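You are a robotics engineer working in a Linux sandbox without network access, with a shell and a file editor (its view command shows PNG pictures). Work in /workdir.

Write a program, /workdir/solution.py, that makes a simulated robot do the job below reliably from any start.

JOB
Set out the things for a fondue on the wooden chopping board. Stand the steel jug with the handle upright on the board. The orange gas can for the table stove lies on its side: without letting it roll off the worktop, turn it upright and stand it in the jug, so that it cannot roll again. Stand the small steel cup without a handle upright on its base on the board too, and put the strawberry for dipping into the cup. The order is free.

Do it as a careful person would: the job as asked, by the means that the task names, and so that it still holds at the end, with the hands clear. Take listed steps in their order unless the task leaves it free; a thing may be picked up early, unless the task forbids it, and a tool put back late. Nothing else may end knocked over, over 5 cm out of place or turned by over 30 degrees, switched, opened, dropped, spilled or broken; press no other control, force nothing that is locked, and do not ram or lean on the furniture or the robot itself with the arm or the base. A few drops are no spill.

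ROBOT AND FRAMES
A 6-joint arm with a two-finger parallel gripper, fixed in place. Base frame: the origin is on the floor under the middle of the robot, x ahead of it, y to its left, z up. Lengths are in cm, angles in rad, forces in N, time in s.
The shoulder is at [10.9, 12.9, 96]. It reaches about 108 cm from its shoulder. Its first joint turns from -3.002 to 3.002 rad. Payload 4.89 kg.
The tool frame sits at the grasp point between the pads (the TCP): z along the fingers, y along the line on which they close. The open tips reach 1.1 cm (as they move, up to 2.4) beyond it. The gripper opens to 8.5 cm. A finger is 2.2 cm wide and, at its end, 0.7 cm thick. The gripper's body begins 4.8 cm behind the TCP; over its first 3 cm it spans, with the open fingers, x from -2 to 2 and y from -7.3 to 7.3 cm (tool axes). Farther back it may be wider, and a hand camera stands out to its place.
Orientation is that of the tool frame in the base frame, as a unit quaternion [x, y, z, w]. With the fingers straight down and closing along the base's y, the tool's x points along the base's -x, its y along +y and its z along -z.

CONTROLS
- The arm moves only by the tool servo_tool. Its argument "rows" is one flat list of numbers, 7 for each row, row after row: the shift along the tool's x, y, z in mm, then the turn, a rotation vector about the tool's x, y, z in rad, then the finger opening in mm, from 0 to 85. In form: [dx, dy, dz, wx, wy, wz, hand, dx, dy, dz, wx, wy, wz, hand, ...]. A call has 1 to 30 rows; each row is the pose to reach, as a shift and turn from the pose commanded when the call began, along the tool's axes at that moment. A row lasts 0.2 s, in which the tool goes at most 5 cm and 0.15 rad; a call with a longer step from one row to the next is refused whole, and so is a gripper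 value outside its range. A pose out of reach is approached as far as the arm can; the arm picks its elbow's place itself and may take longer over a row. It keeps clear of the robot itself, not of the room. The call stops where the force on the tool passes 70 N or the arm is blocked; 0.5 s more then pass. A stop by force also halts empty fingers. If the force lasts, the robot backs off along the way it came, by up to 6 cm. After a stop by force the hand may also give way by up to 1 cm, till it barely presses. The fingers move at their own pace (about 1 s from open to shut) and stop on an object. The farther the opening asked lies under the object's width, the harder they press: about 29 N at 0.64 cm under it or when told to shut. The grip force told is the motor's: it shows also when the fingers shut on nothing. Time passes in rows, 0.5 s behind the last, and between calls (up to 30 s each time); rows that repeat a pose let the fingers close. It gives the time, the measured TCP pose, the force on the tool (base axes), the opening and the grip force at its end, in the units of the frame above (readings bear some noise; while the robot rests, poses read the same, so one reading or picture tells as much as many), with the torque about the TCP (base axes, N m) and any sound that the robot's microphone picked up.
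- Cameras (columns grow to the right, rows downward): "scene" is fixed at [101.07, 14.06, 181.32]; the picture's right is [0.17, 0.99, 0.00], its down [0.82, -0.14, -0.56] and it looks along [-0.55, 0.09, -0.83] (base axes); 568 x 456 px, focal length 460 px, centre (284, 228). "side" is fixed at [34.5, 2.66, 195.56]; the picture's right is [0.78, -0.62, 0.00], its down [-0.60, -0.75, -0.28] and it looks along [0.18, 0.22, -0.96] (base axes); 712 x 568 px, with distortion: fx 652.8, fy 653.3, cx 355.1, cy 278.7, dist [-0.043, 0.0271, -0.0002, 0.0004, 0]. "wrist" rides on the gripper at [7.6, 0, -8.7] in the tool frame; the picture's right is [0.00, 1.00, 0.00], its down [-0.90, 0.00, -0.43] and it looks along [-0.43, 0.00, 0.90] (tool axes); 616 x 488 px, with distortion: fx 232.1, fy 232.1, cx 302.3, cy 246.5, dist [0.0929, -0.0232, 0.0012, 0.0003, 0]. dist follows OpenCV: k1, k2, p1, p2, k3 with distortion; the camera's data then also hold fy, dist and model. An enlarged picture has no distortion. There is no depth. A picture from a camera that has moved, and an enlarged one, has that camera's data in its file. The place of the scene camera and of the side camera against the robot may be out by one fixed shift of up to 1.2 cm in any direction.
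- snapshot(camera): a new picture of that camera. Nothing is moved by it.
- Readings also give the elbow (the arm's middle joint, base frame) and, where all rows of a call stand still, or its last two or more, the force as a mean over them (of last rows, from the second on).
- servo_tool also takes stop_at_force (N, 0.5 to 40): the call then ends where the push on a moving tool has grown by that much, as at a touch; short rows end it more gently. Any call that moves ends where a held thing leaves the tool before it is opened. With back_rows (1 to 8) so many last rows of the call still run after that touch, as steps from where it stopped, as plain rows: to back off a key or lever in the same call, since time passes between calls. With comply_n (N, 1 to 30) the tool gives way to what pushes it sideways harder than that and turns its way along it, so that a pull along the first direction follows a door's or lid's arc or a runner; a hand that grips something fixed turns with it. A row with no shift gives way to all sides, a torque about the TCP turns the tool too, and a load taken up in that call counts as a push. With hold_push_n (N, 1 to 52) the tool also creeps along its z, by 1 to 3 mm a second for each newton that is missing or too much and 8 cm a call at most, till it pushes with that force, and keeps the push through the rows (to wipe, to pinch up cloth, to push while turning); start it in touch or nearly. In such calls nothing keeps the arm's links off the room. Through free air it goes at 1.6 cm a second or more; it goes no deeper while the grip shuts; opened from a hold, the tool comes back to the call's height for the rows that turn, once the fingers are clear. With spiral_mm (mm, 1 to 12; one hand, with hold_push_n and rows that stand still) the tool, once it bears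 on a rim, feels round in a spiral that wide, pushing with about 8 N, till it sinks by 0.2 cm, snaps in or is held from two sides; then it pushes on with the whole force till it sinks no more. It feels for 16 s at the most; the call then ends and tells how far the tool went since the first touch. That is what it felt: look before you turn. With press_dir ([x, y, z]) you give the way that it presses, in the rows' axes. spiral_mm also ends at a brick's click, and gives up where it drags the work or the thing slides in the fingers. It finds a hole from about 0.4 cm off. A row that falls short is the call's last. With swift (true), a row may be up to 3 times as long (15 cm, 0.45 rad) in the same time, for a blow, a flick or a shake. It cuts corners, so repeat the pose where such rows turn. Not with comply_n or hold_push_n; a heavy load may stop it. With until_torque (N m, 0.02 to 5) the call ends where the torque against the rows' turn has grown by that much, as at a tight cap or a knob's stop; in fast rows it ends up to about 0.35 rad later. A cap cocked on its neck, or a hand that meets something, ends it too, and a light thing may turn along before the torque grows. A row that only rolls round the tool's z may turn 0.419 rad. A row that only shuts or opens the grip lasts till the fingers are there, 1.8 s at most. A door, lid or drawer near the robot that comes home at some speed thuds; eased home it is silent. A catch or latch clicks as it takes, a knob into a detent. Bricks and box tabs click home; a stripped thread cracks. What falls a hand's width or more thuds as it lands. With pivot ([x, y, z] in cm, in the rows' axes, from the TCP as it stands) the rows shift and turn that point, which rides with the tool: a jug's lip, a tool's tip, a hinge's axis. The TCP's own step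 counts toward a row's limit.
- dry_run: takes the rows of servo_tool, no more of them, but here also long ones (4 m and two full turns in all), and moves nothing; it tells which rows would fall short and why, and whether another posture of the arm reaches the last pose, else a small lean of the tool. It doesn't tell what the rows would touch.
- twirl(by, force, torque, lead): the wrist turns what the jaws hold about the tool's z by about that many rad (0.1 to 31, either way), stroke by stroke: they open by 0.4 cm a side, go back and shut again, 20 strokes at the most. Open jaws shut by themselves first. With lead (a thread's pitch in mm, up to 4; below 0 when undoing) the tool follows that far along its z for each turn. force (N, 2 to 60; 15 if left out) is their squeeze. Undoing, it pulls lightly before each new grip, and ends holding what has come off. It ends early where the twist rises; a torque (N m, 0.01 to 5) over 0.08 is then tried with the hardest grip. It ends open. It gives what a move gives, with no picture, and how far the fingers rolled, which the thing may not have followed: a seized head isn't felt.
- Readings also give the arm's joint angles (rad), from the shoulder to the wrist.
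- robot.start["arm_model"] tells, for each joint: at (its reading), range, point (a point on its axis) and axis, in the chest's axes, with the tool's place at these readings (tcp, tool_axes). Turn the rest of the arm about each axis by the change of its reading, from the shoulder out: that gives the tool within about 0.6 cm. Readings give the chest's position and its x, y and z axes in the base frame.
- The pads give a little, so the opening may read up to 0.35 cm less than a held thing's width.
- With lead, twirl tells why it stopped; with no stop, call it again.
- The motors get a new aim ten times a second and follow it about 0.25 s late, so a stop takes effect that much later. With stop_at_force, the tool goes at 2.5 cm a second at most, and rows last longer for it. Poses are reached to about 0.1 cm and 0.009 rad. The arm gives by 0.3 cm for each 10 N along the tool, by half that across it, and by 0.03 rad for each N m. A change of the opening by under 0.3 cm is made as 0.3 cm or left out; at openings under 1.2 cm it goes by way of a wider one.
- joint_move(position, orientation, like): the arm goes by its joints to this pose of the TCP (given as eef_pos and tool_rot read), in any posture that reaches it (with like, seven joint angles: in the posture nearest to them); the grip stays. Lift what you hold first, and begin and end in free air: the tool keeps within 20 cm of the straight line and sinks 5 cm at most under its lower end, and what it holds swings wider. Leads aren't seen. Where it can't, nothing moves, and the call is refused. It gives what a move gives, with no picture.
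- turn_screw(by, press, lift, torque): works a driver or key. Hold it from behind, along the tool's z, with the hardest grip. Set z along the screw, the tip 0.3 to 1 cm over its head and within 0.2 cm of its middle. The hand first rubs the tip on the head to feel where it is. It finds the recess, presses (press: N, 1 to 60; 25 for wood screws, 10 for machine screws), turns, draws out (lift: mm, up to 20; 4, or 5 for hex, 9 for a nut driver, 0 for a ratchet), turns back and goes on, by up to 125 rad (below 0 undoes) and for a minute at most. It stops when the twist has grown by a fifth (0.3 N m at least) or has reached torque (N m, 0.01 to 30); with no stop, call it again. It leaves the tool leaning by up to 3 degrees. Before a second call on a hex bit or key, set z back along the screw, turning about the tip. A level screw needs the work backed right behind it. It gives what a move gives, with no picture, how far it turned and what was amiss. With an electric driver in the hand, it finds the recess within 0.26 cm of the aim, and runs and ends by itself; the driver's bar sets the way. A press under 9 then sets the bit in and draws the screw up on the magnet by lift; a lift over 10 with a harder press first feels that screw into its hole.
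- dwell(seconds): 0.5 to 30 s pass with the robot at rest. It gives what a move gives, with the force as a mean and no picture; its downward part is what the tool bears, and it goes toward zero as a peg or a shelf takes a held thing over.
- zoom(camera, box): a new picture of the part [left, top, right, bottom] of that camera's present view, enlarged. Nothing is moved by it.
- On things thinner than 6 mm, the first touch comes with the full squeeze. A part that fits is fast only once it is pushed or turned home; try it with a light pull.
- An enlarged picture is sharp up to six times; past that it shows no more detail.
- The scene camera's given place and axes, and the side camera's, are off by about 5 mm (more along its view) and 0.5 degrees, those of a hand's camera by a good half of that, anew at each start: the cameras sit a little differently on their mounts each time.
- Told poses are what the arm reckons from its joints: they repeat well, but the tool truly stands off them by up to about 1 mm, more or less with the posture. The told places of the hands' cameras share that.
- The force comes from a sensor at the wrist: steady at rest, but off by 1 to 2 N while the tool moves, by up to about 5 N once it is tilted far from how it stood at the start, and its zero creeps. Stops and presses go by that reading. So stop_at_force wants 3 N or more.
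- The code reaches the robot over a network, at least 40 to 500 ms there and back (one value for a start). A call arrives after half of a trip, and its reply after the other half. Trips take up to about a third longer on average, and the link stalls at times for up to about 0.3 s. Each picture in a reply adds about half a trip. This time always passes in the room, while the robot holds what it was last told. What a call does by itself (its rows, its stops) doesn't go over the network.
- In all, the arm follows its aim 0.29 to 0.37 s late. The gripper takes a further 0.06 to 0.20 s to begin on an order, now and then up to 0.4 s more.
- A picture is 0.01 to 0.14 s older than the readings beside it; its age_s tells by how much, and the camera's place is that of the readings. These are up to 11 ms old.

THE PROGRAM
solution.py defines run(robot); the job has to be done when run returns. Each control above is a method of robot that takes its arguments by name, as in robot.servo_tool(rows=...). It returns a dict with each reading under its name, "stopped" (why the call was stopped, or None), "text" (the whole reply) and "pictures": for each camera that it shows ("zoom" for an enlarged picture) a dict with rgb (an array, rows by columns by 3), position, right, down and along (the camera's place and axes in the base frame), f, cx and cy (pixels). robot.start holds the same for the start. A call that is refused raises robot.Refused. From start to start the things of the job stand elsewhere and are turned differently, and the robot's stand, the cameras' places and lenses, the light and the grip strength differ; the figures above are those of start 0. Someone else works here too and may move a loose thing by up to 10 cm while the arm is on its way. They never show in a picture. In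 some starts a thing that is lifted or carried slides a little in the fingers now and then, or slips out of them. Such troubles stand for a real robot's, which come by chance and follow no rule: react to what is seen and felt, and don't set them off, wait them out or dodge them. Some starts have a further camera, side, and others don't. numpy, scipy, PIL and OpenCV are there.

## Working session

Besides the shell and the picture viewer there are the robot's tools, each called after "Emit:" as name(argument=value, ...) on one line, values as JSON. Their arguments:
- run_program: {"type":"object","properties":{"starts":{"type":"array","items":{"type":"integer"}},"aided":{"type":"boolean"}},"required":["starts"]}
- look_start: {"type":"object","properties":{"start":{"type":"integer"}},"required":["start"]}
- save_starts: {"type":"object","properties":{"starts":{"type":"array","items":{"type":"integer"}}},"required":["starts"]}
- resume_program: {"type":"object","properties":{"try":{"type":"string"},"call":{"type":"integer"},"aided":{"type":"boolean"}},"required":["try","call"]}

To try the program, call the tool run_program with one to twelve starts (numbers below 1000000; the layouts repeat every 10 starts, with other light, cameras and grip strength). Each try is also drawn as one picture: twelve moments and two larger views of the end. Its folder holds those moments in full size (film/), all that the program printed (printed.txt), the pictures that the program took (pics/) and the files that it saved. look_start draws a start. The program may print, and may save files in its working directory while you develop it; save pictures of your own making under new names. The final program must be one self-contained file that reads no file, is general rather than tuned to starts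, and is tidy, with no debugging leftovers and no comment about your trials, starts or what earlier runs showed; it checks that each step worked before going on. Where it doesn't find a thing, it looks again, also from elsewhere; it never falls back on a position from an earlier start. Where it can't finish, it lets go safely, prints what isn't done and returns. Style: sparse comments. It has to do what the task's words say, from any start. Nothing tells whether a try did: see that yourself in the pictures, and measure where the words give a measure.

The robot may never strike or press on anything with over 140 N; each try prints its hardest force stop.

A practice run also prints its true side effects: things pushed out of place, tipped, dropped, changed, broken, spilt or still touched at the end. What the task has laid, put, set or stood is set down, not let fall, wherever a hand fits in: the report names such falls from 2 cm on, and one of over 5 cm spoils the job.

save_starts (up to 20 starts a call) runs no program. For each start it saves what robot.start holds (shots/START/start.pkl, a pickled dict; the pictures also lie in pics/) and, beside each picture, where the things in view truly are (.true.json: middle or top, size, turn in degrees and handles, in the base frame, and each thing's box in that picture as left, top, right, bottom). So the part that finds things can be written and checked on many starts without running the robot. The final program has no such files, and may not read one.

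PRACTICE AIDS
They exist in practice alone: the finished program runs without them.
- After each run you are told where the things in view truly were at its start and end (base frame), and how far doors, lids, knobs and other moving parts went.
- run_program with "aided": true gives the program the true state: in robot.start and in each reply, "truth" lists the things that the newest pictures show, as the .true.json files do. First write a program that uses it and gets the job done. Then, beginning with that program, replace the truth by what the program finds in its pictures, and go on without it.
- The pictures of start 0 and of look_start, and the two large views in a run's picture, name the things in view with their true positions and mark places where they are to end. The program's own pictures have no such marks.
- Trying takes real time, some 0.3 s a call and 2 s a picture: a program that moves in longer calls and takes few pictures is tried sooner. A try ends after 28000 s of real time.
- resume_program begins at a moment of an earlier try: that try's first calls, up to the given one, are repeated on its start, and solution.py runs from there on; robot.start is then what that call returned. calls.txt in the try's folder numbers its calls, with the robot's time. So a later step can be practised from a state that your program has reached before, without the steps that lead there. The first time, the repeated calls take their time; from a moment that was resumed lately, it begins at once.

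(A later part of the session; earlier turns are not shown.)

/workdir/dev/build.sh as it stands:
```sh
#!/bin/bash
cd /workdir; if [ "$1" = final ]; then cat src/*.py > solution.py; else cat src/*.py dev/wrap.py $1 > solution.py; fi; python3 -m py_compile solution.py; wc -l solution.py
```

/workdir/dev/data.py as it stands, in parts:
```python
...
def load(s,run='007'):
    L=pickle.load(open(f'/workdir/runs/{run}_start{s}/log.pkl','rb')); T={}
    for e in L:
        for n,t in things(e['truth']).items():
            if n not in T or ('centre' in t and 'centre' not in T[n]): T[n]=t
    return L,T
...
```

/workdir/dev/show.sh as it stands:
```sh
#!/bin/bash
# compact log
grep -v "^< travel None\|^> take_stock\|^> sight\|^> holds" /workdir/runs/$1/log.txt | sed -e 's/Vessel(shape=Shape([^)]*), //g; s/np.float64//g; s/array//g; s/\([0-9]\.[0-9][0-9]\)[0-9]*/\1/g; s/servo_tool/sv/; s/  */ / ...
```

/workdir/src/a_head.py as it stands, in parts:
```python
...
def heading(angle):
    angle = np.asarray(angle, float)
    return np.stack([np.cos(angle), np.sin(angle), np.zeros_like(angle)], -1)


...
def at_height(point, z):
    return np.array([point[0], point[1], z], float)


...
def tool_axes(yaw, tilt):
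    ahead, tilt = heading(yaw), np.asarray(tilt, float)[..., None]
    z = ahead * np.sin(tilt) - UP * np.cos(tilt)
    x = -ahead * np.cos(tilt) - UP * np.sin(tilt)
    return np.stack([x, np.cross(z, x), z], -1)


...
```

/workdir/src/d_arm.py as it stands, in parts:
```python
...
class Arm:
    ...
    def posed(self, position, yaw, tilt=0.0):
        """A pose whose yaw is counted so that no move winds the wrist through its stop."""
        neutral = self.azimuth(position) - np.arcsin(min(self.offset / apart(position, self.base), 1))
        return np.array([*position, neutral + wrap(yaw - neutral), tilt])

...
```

```bash
cd /workdir; dev/show.sh 013_start22 200 | awk '/> home_in can/{f=1} f' | head -70
```

```text
> home_in can
> travel [53.0, 61.74, 107.16, -0.79, -0.34]
 #49 sv 15 t 85.5 [52.99, 61.59, 107.03] op 3.2 0.0 F [-0.5, 0.1, -0.1] 
 #50 sv 2 t 86.8 [53.0, 61.76, 107.13] op 3.2 0.2 F [-1.0, -0.7, -0.4] 
 #51 snapshot pic 12
 fit redness [48.16, 66.44, 93.58, 2.36, -0.0] 0.69
 fit redness [49.71, 64.92, 93.53, 5.5, 0.0] 0.86
 fit redness [50.64, 63.59, 0.0, 0.0] 0.0
 fit redness [32.61, 56.51, 96.06, 2.26, -0.0] 0.38
 fit redness [33.11, 55.89, 96.06, 5.4, -0.0] 0.36
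< sight (0.20, {'jug': foot=([24.46, 43.43, 92.9 ]), handle=(2.35)), 'can': Can(base=([43.16, 71.45, 93.5 ]), axis=([ 0.71, -0.71, 0. ])), 'cup': foot=([73.77, 16.26, 90.32]), handle=None), 'berry': B
> travel [53.08, 61.57, 100.54, -0.78, -0.35]
 #52 sv 5 t 89.2 [53.05, 61.57, 100.57] op 3.2 0.1 F [-1.3, -0.4, 0.3] 
 #53 snapshot pic 13
 fit redness [48.05, 66.56, 93.65, 2.36, -0.0] 0.76
 fit redness [49.66, 64.94, 93.52, 5.5, 0.0] 0.88
 fit redness [49.21, 65.42, 0.0, 0.0] 0.0
< sight (0.05, {'jug': foot=([24.46, 43.43, 92.9 ]), handle=(2.35)), 'can': Can(base=([43.12, 71.48, 93.48]), axis=([ 0.71, -0.71, 0. ])), 'cup': foot=([73.77, 16.26, 90.32]), handle=None), 'berry': B
 #54 sv 2 t 91.4 [53.05, 61.57, 100.58] op 8.5 0.0 F [-1.27, -0.51, 0.19] 
 #55 sv 2 t 92.7 [53.04, 61.57, 100.47] op 8.5 0.0 F [-1.4, -1.0, -0.7] 
 #56 sv 2 t 93.9 [53.04, 61.58, 100.61] op 8.5 0.0 F [-1.4, -0.2, -1.5] 
 #57 sv 16 5 t 98.0 [53.04, 61.58, 93.53] op 8.5 0.1 F [-1.2, -0.1, 0.5] 
 #58 snapshot pic 14
 fit redness [47.73, 66.82, 93.59, 2.35, 0.0] 0.92
 fit redness [49.56, 64.99, 93.61, 5.5, 0.0] 0.93
< sight (0.14, {'jug': foot=([24.46, 43.43, 92.9 ]), handle=(2.35)), 'can': Can(base=([43.02, 71.53, 93.6 ]), axis=([ 0.71, -0.71, 0. ])), 'cup': foot=([73.77, 16.26, 90.32]), handle=None), 'berry': B
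< home_in Grasp(pose=([53.02, 61.58, 93.54, -0.78, -0.35]), opening=8.5, width=6.4, depth=5.5, way=([0., 0., 1.]))
 #59 sv 2 t 100.9 [53.03, 61.56, 93.55] op 6.34 33.2 F [-1.02, -0.13, 0.14] 
> take can
< holds True
 #60 sv 8 t 103.3 [51.21, 59.84, 98.44] op 6.34 33.6 F [-1.2, -0.1, -4.5] 
 #61 sv 2 t 104.6 [51.27, 59.79, 98.64] op 6.34 33.6 F [-1.2, 0.0, -4.1] 
< holds True
< take None
> way_into_jug
< way_into_jug [24.52, 43.47, 107.43, 0.26, 1.22]
> travel [17.18, 47.72, 121.63, 0.26, 1.22]
 #62 sv 25 t 110.9 [21.93, 56.02, 120.67] op 6.34 33.7 F [3.4, -0.3, -3.4] 
 #63 sv 5 t 112.4 [18.74, 50.41, 121.24] op 6.34 33.3 F [3.9, -0.7, -3.7] 
 #64 sv 2 t 113.5 [18.72, 50.42, 121.26] op 6.34 34.0 F [3.9, -0.6, -3.8] 
< travel SETBACK the arm fell short of a pose
> recover
< holds True
> travel [51.26, 59.79, 98.55, -0.78, -0.35]
 #65 sv 23 t 119.3 [51.36, 59.71, 98.79] op 6.34 33.1 F [-1.7, -0.1, -4.0] 
 #66 sv 2 t 120.6 [51.28, 59.83, 98.45] op 6.34 33.2 F [-0.9, 0.2, -3.2] 
< holds True
 #67 sv 22 4.5 t 125.8 [53.05, 61.62, 93.6] op 6.34 33.6 F [-1.7, 0.0, -2.9] 
 #68 sv 2 4.5 t 127.1 [53.02, 61.5, 93.57] op 6.34 33.6 F [-0.8, 0.6, -1.9] 
> let_go [0.0, 0.0, 1.0]
 #69 sv 2 t 128.8 [53.02, 61.51, 93.57] op 8.53 0.1 F [-1.39, -0.26, -0.88] 
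 #70 sv 8 t 131.2 [53.01, 61.53, 100.53] op 8.53 0.1 F [-1.8, 0.0, -0.5] 
 #71 sv 2 t 132.5 [53.01, 61.53, 100.52] op 8.53 0.1 F [-1.8, -0.3, -0.7] 
< let_go None
 #72 sv 25 8 t 138.4 [53.08, 61.55, 112.49] op 8.53 0.1 F [-1.2, -0.2, -1.2] 
 #73 sv 5 8 t 140.3 [52.98, 61.58, 114.35] op 8.53 0.0 F [-0.6, 0.1, -1.3] 
 #74 sv 2 8 t 141.5 [53.03, 61.51, 114.37] op 8.53 0.1 F [-0.8, 0.4, -1.0] 
 #75 sv 2 t 142.8 [53.03, 61.51, 114.37] op 8.53 0.0 F [-0.79, 0.65, -0.94] 
< recover None
> travel [25.02, 41.88, 134.86, 1.14, 0.0]
 #76 sv 19 t 147.5 [25.07, 41.78, 134.77] op 8.53 0.1 F [-0.6, 0.4, -0.2] 
 #77 sv 2 t 148.8 [25.01, 41.83, 134.91] op 8.53 0.0 F [0.2, 0.1, 0.3] 
 #78 snapshot pic 15
> travel [43.38, 26.81, 134.86, 0.62, 0.0]
 #79 sv 7 t 151.3 [43.4, 26.79, 134.88] op 8.53 0.1 F [0.4, 0.0, 0.3] 
 #80 snapshot pic 16
> travel [51.77, 4.59, 134.86, 0.1, 0.0]
 #81 sv 7 t 153.9 [51.65, 4.53, 134.86] op 8.53 0.0 F [-0.5, -0.2, -0.1] 
 #82 sv 2 t 155.2 [51.73, 4.68, 134.85] op 8.53 0.0 F [0.0, -0.3, 0.3] 
 #83 snapshot pic 17
```

```bash
cd /workdir; dev/show.sh 013_start20 170 > /tmp/l; grep -n "SETBACK\|> home_in" /tmp/l | head -30; n=$(grep -n "> home_in can" /tmp/l | sed -n 3p | cut -d: -f1); sed -n "$n,+32p" /tmp/l; echo ....; tail -16 /tmp/l
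```

```text
55:> home_in jug
107:> home_in can
187:< travel SETBACK the arm fell short of a pose
240:> home_in can
281:< travel SETBACK the arm fell short of a pose
335:> home_in cup
393:> home_in berry
455:> home_in can
580:< home_in SETBACK the fingers did not get around the can
654:> home_in can
777:< home_in SETBACK the fingers did not get around the can
851:> home_in can
975:< home_in SETBACK the fingers did not get around the can
1048:> home_in can
1170:< home_in SETBACK the fingers did not get around the can
> home_in can
> travel [52.09, 51.33, 107.26, -0.77, -0.34]
 #217 sv 15 t 373.3 [52.04, 51.31, 107.17] op 2.75 0.1 F [-1.2, 0.2, 0.3] 
 #218 sv 2 t 374.6 [52.14, 51.35, 107.24] op 2.75 0.0 F [-1.3, 0.2, 0.3] 
 #219 snapshot pic 52
 fit redness [47.3, 56.2, 93.72, 2.38, -0.0] 0.79
 fit redness [48.84, 54.74, 93.66, 5.52, 0.0] 0.94
 fit redness [50.16, 53.63, 0.0, 0.0] 0.0
 fit redness [31.28, 40.59, 96.21, 2.27, 0.0] 0.0
 fit redness [32.05, 39.67, 96.21, 5.41, 0.0] 0.0
 fit redness [41.66, 47.13, 0.0, 0.0] 0.0
< sight (0.21, {'jug': foot=([31.78, 36.26, 93.05]), handle=(2.25)), 'can': Can(base=([42.16, 61.14, 93.62]), axis=([ 0.72, -0.69, 0. ])), 'cup': foot=([44.85, 26.74, 93.
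> travel [52.26, 51.45, 100.69, -0.76, -0.35]
 #220 sv 5 t 377.0 [52.22, 51.48, 100.7] op 2.75 0.1 F [-1.2, 0.9, 0.8] 
 #221 sv 2 t 378.2 [52.21, 51.48, 100.71] op 2.75 0.0 F [-1.4, 0.9, 0.7] 
 #222 snapshot pic 53
 fit redness [47.26, 56.28, 93.77, 2.37, -0.0] 0.81
 fit redness [48.87, 54.72, 93.65, 5.52, 0.0] 0.95
 fit redness [46.34, 49.24, 0.0, 0.0] 0.0
 fit redness [39.94, 48.17, 96.22, 2.5, -0.0] 0.33
 fit redness [39.93, 48.17, 96.21, 5.64, -0.0] 0.37
< sight (0.03, {'jug': foot=([31.78, 36.26, 93.05]), handle=(2.25)), 'can': Can(base=([42.2 , 61.14, 93.63]), axis=([ 0.72, -0.69, 0. ])), 'cup': foot=([44.85, 26.74, 93.
 #223 sv 2 t 380.8 [52.2, 51.47, 100.68] op 8.51 0.1 F [-0.45, 0.59, 0.91] 
 #224 sv 2 t 382.0 [52.35, 51.43, 100.68] op 8.51 0.0 F [-1.0, 0.6, 0.8] 
 #225 sv 2 t 383.3 [52.28, 51.39, 100.62] op 8.51 0.1 F [-1.1, 0.3, 0.5] 
 #226 sv 15 5 t 387.1 [52.3, 51.38, 93.63] op 8.51 0.0 F [-1.6, 0.6, 0.0] 
 #227 sv 2 5 t 388.3 [52.23, 51.46, 93.65] op 8.51 0.1 F [-1.2, 0.7, 0.5] 
 #228 snapshot pic 54
 fit redness [46.97, 56.55, 93.73, 2.37, 0.01] 0.96
 fit redness [48.8, 54.77, 93.73, 5.51, -0.0] 0.89
< sight (2.63, {'jug': foot=([31.78, 36.26, 93.05]), handle=(2.25)), 'can': Can(base=([53.61, 50.11, 93.67]), axis=([-0.72, 0.7 , 0.01])), 'cup': foot=([44.85, 26.74, 93.
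 #229 sv 3 t 390.2 [52.32, 51.49, 100.7] op 8.51 0.1 F [-1.4, 1.1, 0.2] 
 #230 sv 2 t 391.5 [52.26, 51.41, 100.71] op 8.51 0.1 F [-1.1, 1.0, 0.3] 
....
 #623 sv 2 t 973.3 [62.01, 1.03, 135.02] op 8.51 0.0 F [0.8, -0.7, -1.5] 
 #624 snapshot pic 174
> travel [59.38, -16.9, 135.01, -0.31, 0.1]
 #625 sv 7 t 975.9 [59.47, -16.82, 134.91] op 8.51 0.0 F [0.1, -0.3, -0.5] 
 #626 sv 2 t 977.2 [59.35, -16.93, 135.0] op 8.51 0.0 F [-0.4, -0.7, -0.8] 
 #627 snapshot pic 175
 fit shine [89.64, 30.55, 90.51] 0.0
 fit shine [31.82, 36.27, 93.07] 0.68
 fit redness [47.0, 56.16, 93.81, 2.38, -0.0] 0.82
 fit redness [48.66, 54.64, 93.72, 5.52, 0.01] 0.98
 fit redness [-6.11, 61.3, 0.0, 0.0] 0.0
 fit redness [19.45, 39.46, 96.19, 0.95, -0.0] 0.2
 fit redness [18.14, 37.57, 96.19, 4.09, 0.0] 0.19
 fit shine [44.15, 57.64, 90.51] 0.11
 fit shine [44.77, 26.73, 93.01] 0.28
< take_stock ({'jug': foot=([31.82, 36.27, 93.07]), handle=(2.25)), 'can': Can(base=([41.99, 61.05, 93.67]), axis=([ 0.72, -0.69, 0.01])), 'cup': None, 'berry': None}, [[
```

```bash
cd /workdir; cat > dev/x2.py <<'E'
def run(robot):
    a=Arm(robot); out=[]
    for r,z in ((38,107),(50,107),(50,121)):
      for tl in (0.9,1.1,1.25):
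        for rel in np.radians(np.arange(-150,151,15)):
            az=0.8; goal=a.posed(at_height(a.base+r*heading(az),z),az+rel,tl)
            mid=goal.copy(); mid[4]=0; mid[2]=125
            P=np.vstack([mid]+[mid+(goal-mid)*k for k in (.33,.67,1)])
            turned=Rotation.from_matrix(a.axes.T@tool_axes(P[:,3],P[:,4])).as_rotvec()
            rows=np.column_stack([(P[:,:3]-a.position)@a.axes*10,turned,[85]*len(P)])
            try: o=robot.dry_run(rows=rows.ravel().tolist()); t=o['text']
            except robot.Refused as e: o={}; t='REF '+str(e)
            out.append((r,z,tl,rel,goal,t,{k:v for k,v in o.items() if k!='text'}))
    _pk.dump(out,open('dry.pkl','wb'))
E
dev/build.sh dev/x2.py
```

```text
1339 solution.py
```

Emit:
run_program(starts=[0], aided=true)

```text
start 0: the program ran to its end; ended at 20 s after 189 calls; force stops 0; side effects: none; picture: runs/014_start0/film.png
truly, at the start (base frame, cm): steel jug middle [71.0, 30.1, 96.5], turned 45.0 degrees; chopping board top [37.0, 32.8, 92.9], turned -37.0 degrees; butane cartridge middle [48.9, 54.9, 93.7], turned 45.0 degrees; jug top [69.6, 28.6, 90.9], turned 45.0 degrees; steel cup middle [76.4, 8.5, 94.4], turned 56.0 degrees; strawberry middle [65.9, 3.6, 91.5], turned -56.0 degrees
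truly, at the end (base frame, cm): steel jug middle [71.0, 30.1, 96.5], turned 45.0 degrees; chopping board top [37.0, 32.8, 92.9], turned -37.0 degrees; butane cartridge middle [48.9, 54.9, 93.7], turned 45.0 degrees; jug top [69.6, 28.6, 90.9], turned 45.0 degrees; steel cup middle [76.4, 8.5, 94.4], turned 56.0 degrees; strawberry middle [65.9, 3.6, 91.5], turned -56.0 degrees
```

```bash
cd /workdir; python3 - <<'E'
import pickle,collections,re,numpy as np
o=pickle.load(open('runs/014_start0/dry.pkl','rb'))
print(o[10][5:]); 
c=collections.Counter(re.sub(r'[-0-9.]+','N',x[5])[:330] for x in o)
for k,v in c.most_common(8): print(v,k)
E
```

```text
('every row is in reach', {'stopped': None, 'every row is in reach': '', 'truth': [{'name': 'steel jug', 'centre': [71.0, 30.1, 96.5], 'size': [13.7, 9.6, 12.0], 'yaw': 45.0, 'tilt': 0, 'foot_top_z': [90.5, 102.5]}, {'name': 'chopping board', 'top': [37.0, 32.8, 92.9], 'size': [43.0, 28.0], 'yaw': -37.0}, {'name': 'butane cartridge', 'centre': [48.9, 54.9, 93.7], 'size': [6.4, 18.5, 6.4], 'yaw': 45.0, 'tilt': 0, 'foot_top_z': [90.5, 96.9]}, {'name': 'jug', 'top': [69.6, 28.6, 90.9], 'size': [5.7, 5.7], 'yaw': 45.0}, {'name': 'steel cup', 'centre': [76.4, 8.5, 94.4], 'size': [7.2, 7.2, 7.8], 'yaw': 56.0, 'tilt': 0, 'foot_top_z': [90.5, 98.3]}, {'name': 'strawberry', 'centre': [65.9, 3.6, 91.5], 'size': [2.8, 3.4, 2.8], 'yaw': -56.0, 'tilt': 35, 'foot_top_z': [89.2, 93.9]}], 'pictures': {}})
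150 every row is in reach
18 would fall short: row N, N, N, N (row N: joint N at its end (N is at the shoulder); short by N cm and N rad; another posture of the arm reaches the last pose)
7 would fall short: row N (row N: the arm would meet the robot's body; short by N cm and N rad; no clear posture reaches the last pose from here; it does with the tool turned by [N, N, N] rad about the base axes)
5 would fall short: row N, N (row N: the arm would meet the robot's body; short by N cm and N rad; no clear posture reaches the last pose from here; it does with the tool turned by [N, N, N] rad about the base axes)
3 would fall short: row N, N, N (row N: the arm would meet the robot's body; short by N cm and N rad; no clear posture reaches the last pose from here; it does with the tool turned by [N, N, N] rad about the base axes)
2 would fall short: row N, N (row N: the arm would meet the robot's body; short by N cm and N rad; another posture of the arm reaches the last pose)
2 would fall short: row N, N, N (row N: the arm would meet the robot's body; short by N cm and N rad; another posture of the arm reaches the last pose)
2 would fall short: row N (row N: the arm would meet the robot's body; short by N cm and N rad; another posture of the arm reaches the last pose)
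```

```bash
cd /workdir; ls; wc -l src/*; cat src/a_head.py src/b_view.py
```

```text
__pycache__
dev
pics
runs
shots
solution.py
src
start0
v
  132 src/a_head.py
  234 src/b_view.py
  295 src/c_things.py
  112 src/d_arm.py
  504 src/e_job.py
 1277 total
"""Sets out the fondue things on the chopping board: jug, gas can in it, cup, strawberry in it.

Lengths are in cm, angles in rad. A pose is (x, y, z, yaw, tilt): the jaws close along a level
line, the hand camera looks towards yaw, and a positive tilt swings the fingers that way too.
"""
from dataclasses import dataclass, replace
from functools import cached_property
from itertools import product

import cv2
import numpy as np
from scipy.signal import fftconvolve
from scipy.spatial.transform import Rotation

UP = np.array([0.0, 0.0, 1.0])
TAU = 2 * np.pi


@dataclass(frozen=True)
class Shape:
    rim: float
    foot: float
    height: float


JUG = Shape(rim=4.65, foot=4.3, height=12.0)
CUP = Shape(rim=3.47, foot=2.8, height=7.8)
BOWL = Shape(rim=9.75, foot=5.0, height=7.7)
RIM_BEAD, VESSEL_FLOOR = 0.15, 0.4
BOARD_LENGTH, BOARD_WIDTH, BOARD_THICKNESS, BOARD_BEVEL = 45.0, 30.0, 2.5, 0.4
CAN_RADIUS, CAN_LENGTH = 3.2, 18.5
CAN_PROFILE = ([0.0, 15.5, 16.2, 17.0, 17.6, CAN_LENGTH], [3.2, 3.2, 2.9, 1.9, 1.05, 0.4])
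BERRY_RADIUS = 1.4

OPEN = 8.5
MARGIN = 4.0
HIGH_HOVER, LOW_HOVER = 8.0, 1.5
CAN_GRIP = 14.0  # from the can's base, so that the fingers stay above the jug's rim
CUP_DIP = 2.85  # how far fingers that hold the strawberry fit into the cup


class Setback(Exception):
    """A step did not go as planned."""


# ---------------------------------------------------------------- geometry

def unit(v):
    return np.asarray(v, float) / np.linalg.norm(v, axis=-1, keepdims=True)


def heading(angle):
    angle = np.asarray(angle, float)
    return np.stack([np.cos(angle), np.sin(angle), np.zeros_like(angle)], -1)


def bearing(v):
    return np.arctan2(v[..., 1], v[..., 0])


def wrap(angle):
    return (angle + np.pi) % TAU - np.pi


def apart(a, b):
    return np.hypot(a[..., 0] - b[..., 0], a[..., 1] - b[..., 1])


def at_height(point, z):
    return np.array([point[0], point[1], z], float)


def turns(count):
    return np.arange(count) * TAU / count


def corner_gap(a, b):
    """Signed distance from a corner, given those from its two faces."""
    return np.hypot(np.maximum(a, 0), np.maximum(b, 0)) + np.minimum(np.maximum(a, b), 0)


def tool_axes(yaw, tilt):
    ahead, tilt = heading(yaw), np.asarray(tilt, float)[..., None]
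    z = ahead * np.sin(tilt) - UP * np.cos(tilt)
    x = -ahead * np.cos(tilt) - UP * np.sin(tilt)
    return np.stack([x, np.cross(z, x), z], -1)


def shifted(pose, shift):
    return pose + np.array([*shift, 0, 0])


def spaced(poses, step, turn=0.12):
    """The straight path through poses, in even steps, without its start."""
    path = []
    for a, b in zip(poses, poses[1:]):
        count = np.ceil(max(np.linalg.norm(b[:3] - a[:3]) / step, np.linalg.norm(b[3:] - a[3:]) / turn) - 1e-3)
        path += [a + (b - a) * (k + 1) / count for k in range(int(count))]
    return np.array(path or [poses[-1]])


def fingertip(opening):
    """How far the tips reach beyond the TCP."""
    return float(np.interp(opening, [0.0, 3.0, 5.0, 6.4, 8.5], [2.4, 2.35, 2.1, 1.8, 1.1]))


def finger_balls(opening):
    """Balls (x, y, z, radius) that fill the fingers and the palm, in the tool frame."""
    half, tip = opening / 2, fingertip(opening)
    one = [(x, half + 0.4, tip - d, 0.45) for x in (-0.7, 0, 0.7) for d in (0.4, 1.2, 2.0, 2.8)]
    one += [(x, half + 0.7, tip - d, 0.6) for x in (-0.3, 0.3) for d in (1.4, 2.4, 3.4)]
    one += [(x, half + 0.7, tip - 4.7, 0.9) for x in (-1.0, 1.0)]
    one += [(0, (half + 2.3) * (1 - k) + 6.1 * k, tip - 4.9 - 4.8 * k, 0.95) for k in np.linspace(0, 1, 5)]
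    for k in (0.33, 0.67):
        one += [(x, (half + 0.7) * (1 - k) + 1.3 * k, (tip - 4.7) * (1 - k) - 8 * k, 1.0) for x in (-1, 1)]
    one = np.array(one + [(0, 1.6, -7.0, 2.4)])
    return np.vstack([one, one * [1, -1, 1, 1]])


def hand_balls(opening):
    body = [(0, 0, z, 4.0) for z in (-11.0, -13.5, -16.0, -19.0)]
    camera = [(7.9, 0, -9.4, 2.3), (5.0, 0, -11.0, 1.3), (-4.3, 0, -9.5, 2.2)]
    return np.vstack([finger_balls(opening), body, camera])


def as_balls(points, radius):
    return np.concatenate([points, np.full_like(points[..., :1], radius)], -1)


def placed(balls, position, axes):
    centres = position[..., None, :] + balls[:, :3] @ np.swapaxes(axes, -1, -2)
    return as_balls(centres, 0) + balls * [0, 0, 0, 1]


# ---------------------------------------------------------------- pictures

class View:
    """A picture with its camera model. Balls in `blockers` hide what lies behind them."""

    def __init__(self, picture, blockers=None):
        self.picture = picture
        self.rgb = np.asarray(picture["rgb"])
        self.eye = np.asarray(picture["position"], float)
        self.axes = np.column_stack([unit(picture[k]) for k in ("right", "down", "along")])
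        self.focal = np.array([picture["f"], picture.get("fy", picture["f"])], float)
        self.centre = np.array([picture["cx"], picture["cy"]], float) - 0.5
        dist = picture.get("dist")
        self.dist = np.zeros(5) if dist is None else np.asarray(dist, float)
        self.blockers = blockers

    def remount(self, mount):
        """Corrects the camera by a shift and a turn along its own axes."""
        self.eye = self.eye + self.axes @ mount[:3]
        self.axes = self.axes @ Rotation.from_rotvec(mount[3:]).as_matrix()
        self.__dict__.pop("clear", None)
        return self

    def as_seen(self, points, mount):
        """Where points would appear to this camera if it truly sat at `mount`."""
        local = (points - self.eye) @ self.axes - mount[:3]
        return self.eye + local @ Rotation.from_rotvec(mount[3:]).as_matrix() @ self.axes.T

    def distort(self, x, y):
        k1, k2, p1, p2, k3 = self.dist
        r = x * x + y * y
        gain = 1 + r * (k1 + r * (k2 + r * k3))
        return (x * gain + 2 * p1 * x * y + p2 * (r + 2 * x * x),
                y * gain + 2 * p2 * x * y + p1 * (r + 2 * y * y))

    def project(self, points):
        local = (np.asarray(points, float) - self.eye) @ self.axes
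        depth = np.maximum(local[..., 2], 1e-3)
        x, y = local[..., 0] / depth, local[..., 1] / depth
        inside = x * x + y * y < 3.2
        x, y = self.distort(np.where(inside, x, 0), np.where(inside, y, 0))
        return np.where(inside[..., None], np.stack([x, y], -1) * self.focal + self.centre, -99.0)

    def rays(self, pixels):
        wanted = (np.asarray(pixels, float) - self.centre) / self.focal
        xy = wanted.copy()
        for _ in range(8):
            xy += wanted - np.stack(self.distort(xy[..., 0], xy[..., 1]), -1)
        return unit(np.concatenate([xy, np.ones_like(xy[..., :1])], -1) @ self.axes.T)

    def on_plane(self, pixels, z):
        rays = self.rays(pixels)
        return self.eye + rays * ((z - self.eye[2]) / rays[..., 2:])

    def sample(self, feature, points):
        """Values of a feature at a 2D array of points, and whether each is in sight."""
        pixels = self.project(points).astype(np.float32)
        values = cv2.remap(getattr(self, feature), pixels, None, cv2.INTER_LINEAR, borderMode=cv2.BORDER_REPLICATE)
        return values, cv2.remap(self.clear, pixels, None, cv2.INTER_NEAREST) > 0

    def share(self, feature, centre, radius=0.7):
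        """The mean of a feature over a small ball."""
        disc = radius * heading(turns(12)) @ self.axes.T
        return float(self.sample(feature, centre + np.array([disc, disc / 2]))[0].mean())

    def trace(self, feature, points, across, reach):
        """How far across each point the nearby bright ridge ("shine") or falling edge lies."""
        pixel = np.linalg.norm(points - self.eye, axis=1) / self.focal[0]
        shifts = np.linspace(-1, 1, 41) * np.maximum(reach, 2.5 * pixel)[:, None]
        width = (1.2 * pixel + (RIM_BEAD if feature == "shine" else 0))[:, None]
        (inner, _), (middle, seen), (outer, _) = (
            self.sample(feature, points[:, None] + (shifts + k * width)[..., None] * across[:, None])
            for k in (-1, 0, 1))
        response = middle - np.maximum(inner, outer) if feature == "shine" else inner - outer
        response = response * seen * np.hanning(61)[10:51] ** 0.5
        near = np.abs(np.arange(41) - response.argmax(1)[:, None]) <= 6
        weights = np.maximum(response - 0.7 * response.max(1, keepdims=True), 0) * near + 1e-9
        return (weights * shifts).sum(1) / weights.sum(1), response.max(1), seen[:, 12:29].all(1), pixel

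    @cached_property
    def clear(self):
        rows, columns = self.rgb.shape[:2]
        mask = np.ones((rows // 4, columns // 4), np.uint8)
        if self.blockers is not None:
            rays = self.rays(np.stack(np.meshgrid(*(np.arange(n) * 4 + 1.5 for n in mask.shape[::-1])), -1))
            offsets = self.blockers[:, :3] - self.eye
            limit = np.sqrt(np.maximum((offsets ** 2).sum(1) - (self.blockers[:, 3] + 0.15) ** 2, 0))
            mask[(rays @ offsets.T > limit).any(-1)] = 0
            mask = cv2.morphologyEx(mask, cv2.MORPH_OPEN, np.ones((5, 5), np.uint8))
        mask = cv2.resize(mask, (columns, rows), interpolation=cv2.INTER_NEAREST)
        mask[[0, 1, -2, -1], :] = mask[:, [0, 1, -2, -1]] = 0
        return mask

    @cached_property
    def smooth(self):
        return cv2.GaussianBlur(self.rgb.astype(np.float32), (0, 0), 0.7)

    @cached_property
    def light(self):
        return np.log(self.smooth.mean(-1) + 25)

    @cached_property
    def shine(self):
        return np.log(self.smooth[..., 1:].mean(-1) + 40)

    @cached_property
    def hsv(self):
        hue, saturation, value = np.moveaxis(cv2.cvtColor(self.smooth / 255, cv2.COLOR_RGB2HSV), -1, 0)
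        return np.where(hue > 300, hue - 360, hue), saturation, value

    def colour(self, low, high, saturation, value):
        h, s, v = self.hsv
        return ((h > low) & (h < high) & (s > saturation) & (v > value)).astype(np.float32)

    @cached_property
    def warmth(self):
        return (self.smooth[..., 0] - self.smooth[..., 2]) / 128

    @cached_property
    def wood(self):
        return np.clip((self.warmth - 0.45) / 0.3, 0, 1) * self.colour(29, 64, 0.3, 0.6)

    @cached_property
    def red(self):
        return self.colour(-20, 14, 0.55, 0.25)

    @cached_property
    def green(self):
        return self.colour(68, 140, 0.45, 0.2)

    @cached_property
    def yellow(self):
        return self.colour(40, 66, 0.25, 0.75)

    @cached_property
    def amber(self):
        return self.colour(18, 40, 0.75, 0.2)

    @cached_property
    def redness(self):
        return (self.smooth[..., 0] - self.smooth[..., 1]) / 80

    @cached_property
    def orange(self):
        """Near 1 on the can, near 0 on the board, the worktop and steel."""
        red, green, _ = np.moveaxis(self.smooth, -1, 0)
        return np.clip(((red - green) / (red + 20) - 0.21) / 0.09, 0, 1) * self.colour(13, 38, 0.42, 0.3)

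    @cached_property
    def bright_orange(self):
        lit = self.orange * np.clip((self.hsv[2] - 0.6) / 0.15, 0, 1)
        return cv2.morphologyEx(lit, cv2.MORPH_CLOSE, np.ones((5, 5), np.uint8))


class Map:
    """A square seen from above, in which several views vote for where a thing is."""

    def __init__(self, centre, half, step=0.25):
        self.step = step
        ticks = np.arange(-half, half + step / 2, step)
        self.points = np.stack(np.meshgrid(centre[0] + ticks, centre[1] + ticks, [0.0]), -1)[:, :, 0]

    def offsets(self, half):
        count = int(np.ceil(half / self.step))
        ticks = np.arange(-count, count + 1) * self.step
        return ticks[None, :] + 1j * ticks[:, None]

    def blend(self, views, z, feature):
        total, count = 0.0, 0.5 if len(views) > 1 else 0.01
        for view in views:
            image, seen = view.sample("light" if feature == "edges" else feature, self.points + z * UP)
            if feature == "edges":
                slope = cv2.Scharr(image, -1, 1, 0, scale=1 / 32) + 1j * cv2.Scharr(image, -1, 0, 1, scale=1 / 32)
                image = slope ** 2 / (np.abs(slope) ** 2 + (0.14 * self.step) ** 2)
            total, count = total + image * seen, count + seen
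        return total / count

    def match(self, image, inside, outside=None):
        kernel = inside / np.abs(inside).sum() - (0 if outside is None else outside / outside.sum())
        return fftconvolve(image, kernel[::-1, ::-1], mode="same").real

    def rings(self, views, z, radius):
        d = self.offsets(radius + 1)
        kernel = np.exp(-((np.abs(d) - radius) / 0.3) ** 2 - 2j * np.angle(d))
        return self.match(self.blend(views, z, "edges"), kernel)

    def discs(self, views, z, feature, radius):
        d = np.abs(self.offsets(radius + 2.2))
        return self.match(self.blend(views, z, feature), d < radius, (d > radius + 0.9) & (d < radius + 2.2))

    def bars(self, views, z, feature, half_length, half_width, count):
        """The best score of a bar at each place, and its direction."""
        image, scores = self.blend(views, z, feature), []
        for angle in turns(count) / 2:
            d = self.offsets(np.hypot(half_length, half_width) + 4) * np.exp(-1j * angle)
            beyond = np.maximum(np.abs(d.real) - half_length, np.abs(d.imag) - half_width)
            scores.append(self.match(image, beyond < 0, (beyond > 0.5) & (beyond < 2.5)))
        return np.max(scores, 0), np.argmax(scores, 0) * np.pi / count

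    def peak(self, scores, z, *extras):
        index = np.unravel_index(np.argmax(scores), scores.shape)
        return (float(scores[index]), self.points[index] + z * UP, *(extra[index] for extra in extras))


def fit(outline, guess, spread, views, feature, reaches=(0.8, 0.4, 0.25), contrast=0.1):
    """Fits the parameters of outline(parameters, view) -> (points, across, used) to edges.

    Gives the parameters and the share of the outline in sight that the pictures bear out.
    """
    guess, spread = np.array(guess, float), np.array(spread, float)
    parameters, support = guess.copy(), 0.0
    for reach in reaches:
        parts = []
        for view in views:
            points, across, used = outline(parameters, view)
            gap, strength, seen, pixel = view.trace(feature, points, across, reach)
            slopes = [((outline(parameters + nudge, view)[0] - points) * across).sum(1) * 100
                      for nudge in np.diag(spread / 100)]
            parts.append(np.column_stack([gap, strength > contrast, pixel, *slopes])[used & seen])
        table = np.vstack(parts)
        gap, found, pixel, slopes = table[:, 0], table[:, 1], table[:, 2], table[:, 3:]
        if found.sum() < 12:
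            return parameters, 0.0
        noise, step = 0.03 + 0.5 * pixel, np.zeros(len(guess))
        for slack in (reach, reach / 2, reach / 4, 0, 0, 0):
            miss = gap - slopes @ step
            weights = found / noise ** 2 / (1 + (miss / (noise + slack)) ** 2) ** 2
            step = np.linalg.solve(slopes.T * weights @ slopes + 4 * np.eye(len(guess)),
                                   slopes.T * weights @ gap + 4 * (guess - parameters) / spread)
        parameters = parameters + step * spread
        support = float((found * (np.abs(gap - slopes @ step) < 0.06 + noise)).sum() / max(len(gap), 30))
    return parameters, support
```

```bash
cd /workdir; cat src/c_things.py
```

```text
def facing(points, tangents, outward, eye):
    """Unit vectors across an outline as the eye sees it, pointing outward."""
    across = unit(np.cross(tangents, eye - points))
    return across * np.where((across * outward).sum(-1, keepdims=True) < 0, -1, 1)


def finger_outline(position, axes, eye):
    """The edges of the wide open pads that stand out against what lies below."""
    far = [(-1.1, OPEN / 2, z, 0, 0, 1, -1, 0, 0) for z in np.linspace(-2.0, 0.2, 14)]
    end = [(x, OPEN / 2, 1.1, 1, 0, 0, 0, 0, 1) for x in np.linspace(-0.5, 0.5, 10)]
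    front = [(0.93, OPEN / 2 + y, 0.99, 0, 1, 0, 0, 0, 1) for y in np.linspace(0.25, 0.55, 6)]
    one = np.array(far + end + front).reshape(-1, 3, 3)
    points, tangents, outward = np.moveaxis(np.vstack([one, one * [1, -1, 1]]) @ axes.T, 1, 0)
    return position + points, facing(position + points, tangents, -outward, eye), np.ones(len(points), bool)


# ---------------------------------------------------------------- things
# As obstacles they are posts (x, y, bottom, top, radius); as loads they are balls.

def post(point, bottom, top, radius):
    return [point[0], point[1], point[2] + bottom, point[2] + top, radius]


@dataclass
class Board:
    centre: np.ndarray  # of the top face
    angle: float

    def inset(self, points):
        """How far points lie inside the edges, seen from above."""
        offsets = points[..., :3] - self.centre
        return -corner_gap(np.abs(offsets @ heading(self.angle)) - BOARD_LENGTH / 2,
                           np.abs(offsets @ heading(self.angle + np.pi / 2)) - BOARD_WIDTH / 2)

    def outline(self, eye):
        """The top edges whose side faces are turned away from the eye."""
        sides = np.repeat(np.arange(4), 24)
        outward = heading(self.angle + sides * np.pi / 2)
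        along, halves = np.cross(UP, outward), np.array([BOARD_LENGTH, BOARD_WIDTH]) / 2
        points = self.centre + outward * (halves[sides % 2, None] - BOARD_BEVEL) - BOARD_BEVEL * UP
        points = points + along * (halves[1 - sides % 2] * np.tile(np.linspace(-0.92, 0.92, 24), 4))[:, None]
        across = facing(points, along, outward, eye)
        return points + BOARD_BEVEL * across, across, ((eye - points) * outward).sum(1) < 0


@dataclass
class Vessel:
    shape: Shape
    foot: np.ndarray
    handle: float = None

    @property
    def centre(self):
        return self.foot + UP * self.shape.height / 2

    @property
    def top(self):
        return self.foot[2] + self.shape.height

    def outline(self, eye):
        spokes = heading(turns(72))
        points = at_height(self.foot, self.top - RIM_BEAD) + self.shape.rim * spokes
        return points, facing(points, np.cross(UP, spokes), spokes, eye), np.ones(72, bool)

    def posts(self):
        shape = self.shape
        count = int(np.ceil((shape.rim - shape.foot) / 0.6))
        return [post(self.foot, shape.height * k / count, shape.height * (k + 1) / count,
                     shape.foot + RIM_BEAD + (shape.rim - shape.foot) * (k + 1) / count) for k in range(count)]

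    def handle_posts(self):
        if self.handle is None:
            return []
        return [post(self.foot + r * heading(self.handle), 1, self.shape.height - 1, 0.9) for r in (5.6, 6.8, 8.0)]

    def balls(self):
        shape = self.shape
        points = [self.foot + UP * shape.height * k + heading(turns(12)) * (shape.foot * (1 - k) + shape.rim * k)
                  for k in (0, 0.5, 1)]
        if self.handle is not None:
            points.append([self.foot + 8.5 * heading(self.handle) + UP * z for z in (2.0, 6.0, 10.5)])
        return as_balls(np.vstack(points), 0)


@dataclass
class Can:
    base: np.ndarray
    axis: np.ndarray

    @property
    def centre(self):
        return self.base + self.axis * CAN_LENGTH / 2

    @property
    def standing(self):
        return self.axis[2] > 0.7

    def spokes(self, count):
        first = unit(np.cross(self.axis, [0.48, 0.6, 0.64]))
        return heading(turns(count)) @ np.array([first, np.cross(self.axis, first), self.axis])

    def outline(self, eye, above=-np.inf):
        along = np.concatenate([np.linspace(0.8, 15, 20), np.linspace(15.8, 18.3, 10)])
        radius = np.interp(along, *CAN_PROFILE)
        slope = (np.interp(along + 0.1, *CAN_PROFILE) - np.interp(along - 0.1, *CAN_PROFILE)) / 0.2
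        height = (eye - self.base) @ self.axis
        toward = eye - self.base - height * self.axis
        cosine = (radius + slope * (height - along)) / np.linalg.norm(toward)
        near = np.clip(cosine, -1, 1)[:, None]
        parts = []
        for sign in (-1, 1):
            spokes = near * unit(toward) + sign * np.sqrt(1 - near ** 2) * unit(np.cross(self.axis, toward))
            parts.append((self.base + along[:, None] * self.axis + radius[:, None] * spokes,
                          unit(spokes - slope[:, None] * self.axis), np.abs(cosine) < 0.98))
        spokes = self.spokes(36)
        rim = self.base + (CAN_RADIUS - 0.1) * spokes
        parts.append((rim, facing(rim, np.cross(self.axis, spokes), spokes - self.axis, eye),
                      (((eye - rim) * spokes).sum(1) > 0) == (height > 0)))
        points, across, used = (np.concatenate(part) for part in zip(*parts))
        return points, across, used & (points[:, 2] > above)

    def core(self):
        return self.base + np.linspace(2.0, 15.3, 10)[:, None] * self.axis

    def posts(self):
        return [post(point, -CAN_RADIUS, CAN_RADIUS, CAN_RADIUS) for point in self.core()]

    def balls(self):
        rim = self.base + CAN_RADIUS * self.spokes(12)
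        return np.vstack([as_balls(self.core()[1:], CAN_RADIUS), as_balls(rim, 0)])


@dataclass
class Berry:
    centre: np.ndarray
    leaves: float = None  # the way that its stalk end points

    def posts(self):
        return [post(self.centre, -BERRY_RADIUS, BERRY_RADIUS, 1.8)]

    def balls(self):
        return as_balls(self.centre[None], BERRY_RADIUS)


def berry_pixels(view, centre):
    """The red and the green pixels of the fruit that lies at about `centre`."""
    reach = 2.6 * view.focal[0] / np.linalg.norm(centre - view.eye)
    window = np.zeros(view.rgb.shape[:2], np.uint8)
    cv2.circle(window, tuple(int(v) for v in view.project(centre)), int(1.2 * reach), 1, -1)
    fruit = ((view.red + view.green) * window).astype(np.uint8)
    count, labels, stats, _ = cv2.connectedComponentsWithStats(
        cv2.morphologyEx(fruit, cv2.MORPH_CLOSE, np.ones((5, 5), np.uint8)))
    blob = labels == (1 + stats[1:, cv2.CC_STAT_AREA].argmax() if count > 1 else -1)
    return (np.argwhere(blob * colour)[:, ::-1] for colour in (view.red, view.green))


def measure_berry(view, centre):
    red, green = berry_pixels(view, centre)
    if len(red) < 12 or not view.sample("red", centre + heading(turns(8))[None])[1].all():
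        return None
    points = view.on_plane(np.vstack([red, green]), centre[2])
    middle, size, _ = cv2.minAreaRect(points[:, :2].astype(np.float32))
    if not 2.0 < min(size) < 3.8:
        return None
    centre = at_height(middle, centre[2])
    return Berry(centre, bearing(view.on_plane(green, centre[2] + 0.7).mean(0) - centre) if len(green) > 3 else None)


class Scene:
    """What is known of the board, the things of the job and the clutter around them."""

    def __init__(self, board):
        self.board = board
        self.things = dict.fromkeys(("jug", "can", "cup", "berry"))
        self.clutter = []

    @property
    def worktop(self):
        return self.board.centre[2] - BOARD_THICKNESS

    def levels(self, area):
        """The worktop's and the board's height, each with the places where things rest on it."""
        inset = self.board.inset(area.points)
        both = (self.worktop, inset < 0), (self.board.centre[2], inset > 0)
        return [(level, there) for level, there in both if there.any()]

    def find(self, name, views, centre, half):
        if name in ("jug", "cup"):
            found = self.find_vessel(JUG if name == "jug" else CUP, views, Map(centre, half))
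        elif name == "can":
            found = self.find_can(views, Map(centre, half + 10, 0.5))
        else:
            found = self.find_berry(views, Map(centre, half))
        return max(found, key=lambda pair: pair[0])[1] if found else None

    def find_vessel(self, shape, views, area):
        found = []
        for level, there in self.levels(area):
            score, foot = area.peak(area.rings(views, level + shape.height - RIM_BEAD, shape.rim) * there, level)
            foot, support = fit(lambda p, view: Vessel(shape, p).outline(view.eye),
                                foot, [0.5, 0.5, 0.1], views, "shine", (0.5, 0.3), 0.04)
            if support > 0.3 and score + support > 0.75:
                found.append((score + support, Vessel(shape, foot)))
        return found

    def find_handle(self, jug, views):
        area, angles = Map(jug.foot, 9, 0.125), turns(120)
        edges = area.blend(views, jug.top - 1.6, "edges")
        d = area.offsets(9)
        scores = []
        for angle in angles:
            local = d * np.exp(-1j * angle)
            bar = (np.abs(local.real - 6.5) < 1.3) & (np.abs(local.imag) < 0.7)
            scores.append(-(edges[bar] * np.exp(-2j * angle)).real.mean())
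        return angles[np.argmax(scores)]

    def find_can(self, views, area):
        found = []
        for level, there in self.levels(area):
            def lying(p):
                axis = heading(p[3]) * np.cos(p[4]) + UP * np.sin(p[4])
                return Can(p[:3] - axis * CAN_LENGTH / 2, axis)

            def standing(p):
                return Can(at_height(p, level + VESSEL_FLOOR / 2), unit([p[2], p[3], 1]))

            scores, angles = area.bars(views, level + CAN_RADIUS, "bright_orange", 8.6, 3.0, 18)
            score, centre, angle = area.peak(scores * there, level + CAN_RADIUS, angles)
            for way in (angle, angle + np.pi) if score > 0.25 else ():
                guess = [*(centre + 0.6 * heading(way)), way, 0]
                p, support = fit(lambda p, view: lying(p).outline(view.eye), guess, [1.5, 1.5, 0.15, 0.2, 0.02],
                                 views, "redness", (1.4, 0.7, 0.3), 0.12)
                found.append((support, lying(p)))
            score, centre = area.peak(area.discs(views, level + 15, "bright_orange", 2.8) * there, level)
            if score > 0.25:
                p, support = fit(lambda p, view: standing(p).outline(view.eye, level + JUG.height),
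                                 [*centre[:2], 0, 0], [1.5, 1.5, 0.02, 0.02], views, "redness", (1.4, 0.7, 0.3), 0.12)
                found.append((support, standing(p)))
        return [pair for pair in found if pair[0] > 0.45]

    def find_berry(self, views, area):
        found = []
        for level, there in self.levels(area):
            z = level + BERRY_RADIUS
            score, centre = area.peak(area.discs(views, z, "red", 1.3) * there, z)
            for view in sorted(views, key=lambda v: np.linalg.norm(v.eye - centre)) if score > 0.35 else ():
                berry = measure_berry(view, centre)
                if berry is not None:
                    found.append((score, berry))
                    break
        return found

    def find_clutter(self, views, centre, half):
        area, level = Map(centre, half), self.worktop
        self.clutter = []
        score, foot = area.peak(area.rings(views, level + BOWL.height - 0.1, BOWL.rim), level)
        if score > 0.25:
            self.clutter += Vessel(BOWL, foot).posts()
        score, foot = area.peak(area.discs(views, level + 11.8, "wood", 6.0), level)
        if score > 0.45:
            self.clutter.append(post(foot, 0, 12, 6.3))
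        oil = area.discs(views, level + 22.1, "yellow", 1.5) * area.discs(views, level + 15, "amber", 2.0).clip(0)
        for scores, height in ((oil ** 2, 23), (area.discs(views, level + 19.1, "red", 1.5), 20)):
            score, foot = area.peak(scores, level)
            if score > 0:
                self.clutter += [post(foot, 0, height - 5, 3.3), post(foot, height - 5, height, 2.2)]

    def gaps(self, balls, skip=()):
        """The room left around each set of balls. Height above board and worktop counts extra."""
        posts = list(self.clutter)
        for name, thing in self.things.items():
            if thing is not None:
                posts += [] if name in skip else thing.posts()
                posts += thing.handle_posts() if name == "jug" else []
        z, radius = balls[..., 2], balls[..., 3]
        gaps = np.minimum(1.6 * (z - radius - self.worktop),
                          corner_gap(-self.board.inset(balls) - radius, 1.6 * (z - radius - self.board.centre[2])))
        for x, y, bottom, top, girth in posts:
            gaps = np.minimum(gaps, corner_gap(apart(balls, np.array([x, y])) - girth,
                                               np.maximum(z - top, bottom - z)) - radius)
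        return gaps.min(-1)


def find_board(views, around):
    area = Map(around, 50, 1.0)
    peaks = []
    for z in around[2] + np.arange(-15, 16, 3):
        scores, angles = area.bars(views, z, "wood", BOARD_LENGTH / 2, BOARD_WIDTH / 2, 24)
        peaks.append(area.peak(scores, z, angles))
    _, centre, angle = max(peaks, key=lambda peak: peak[0])
    p, support = fit(lambda p, view: Board(p[:3], p[3]).outline(view.eye),
                     [*centre, angle], [3, 3, 4, 0.1], views, "warmth", (3, 1.5, 0.7, 0.4))
    return Board(p[:3], p[3]) if support > 0.6 else None
```

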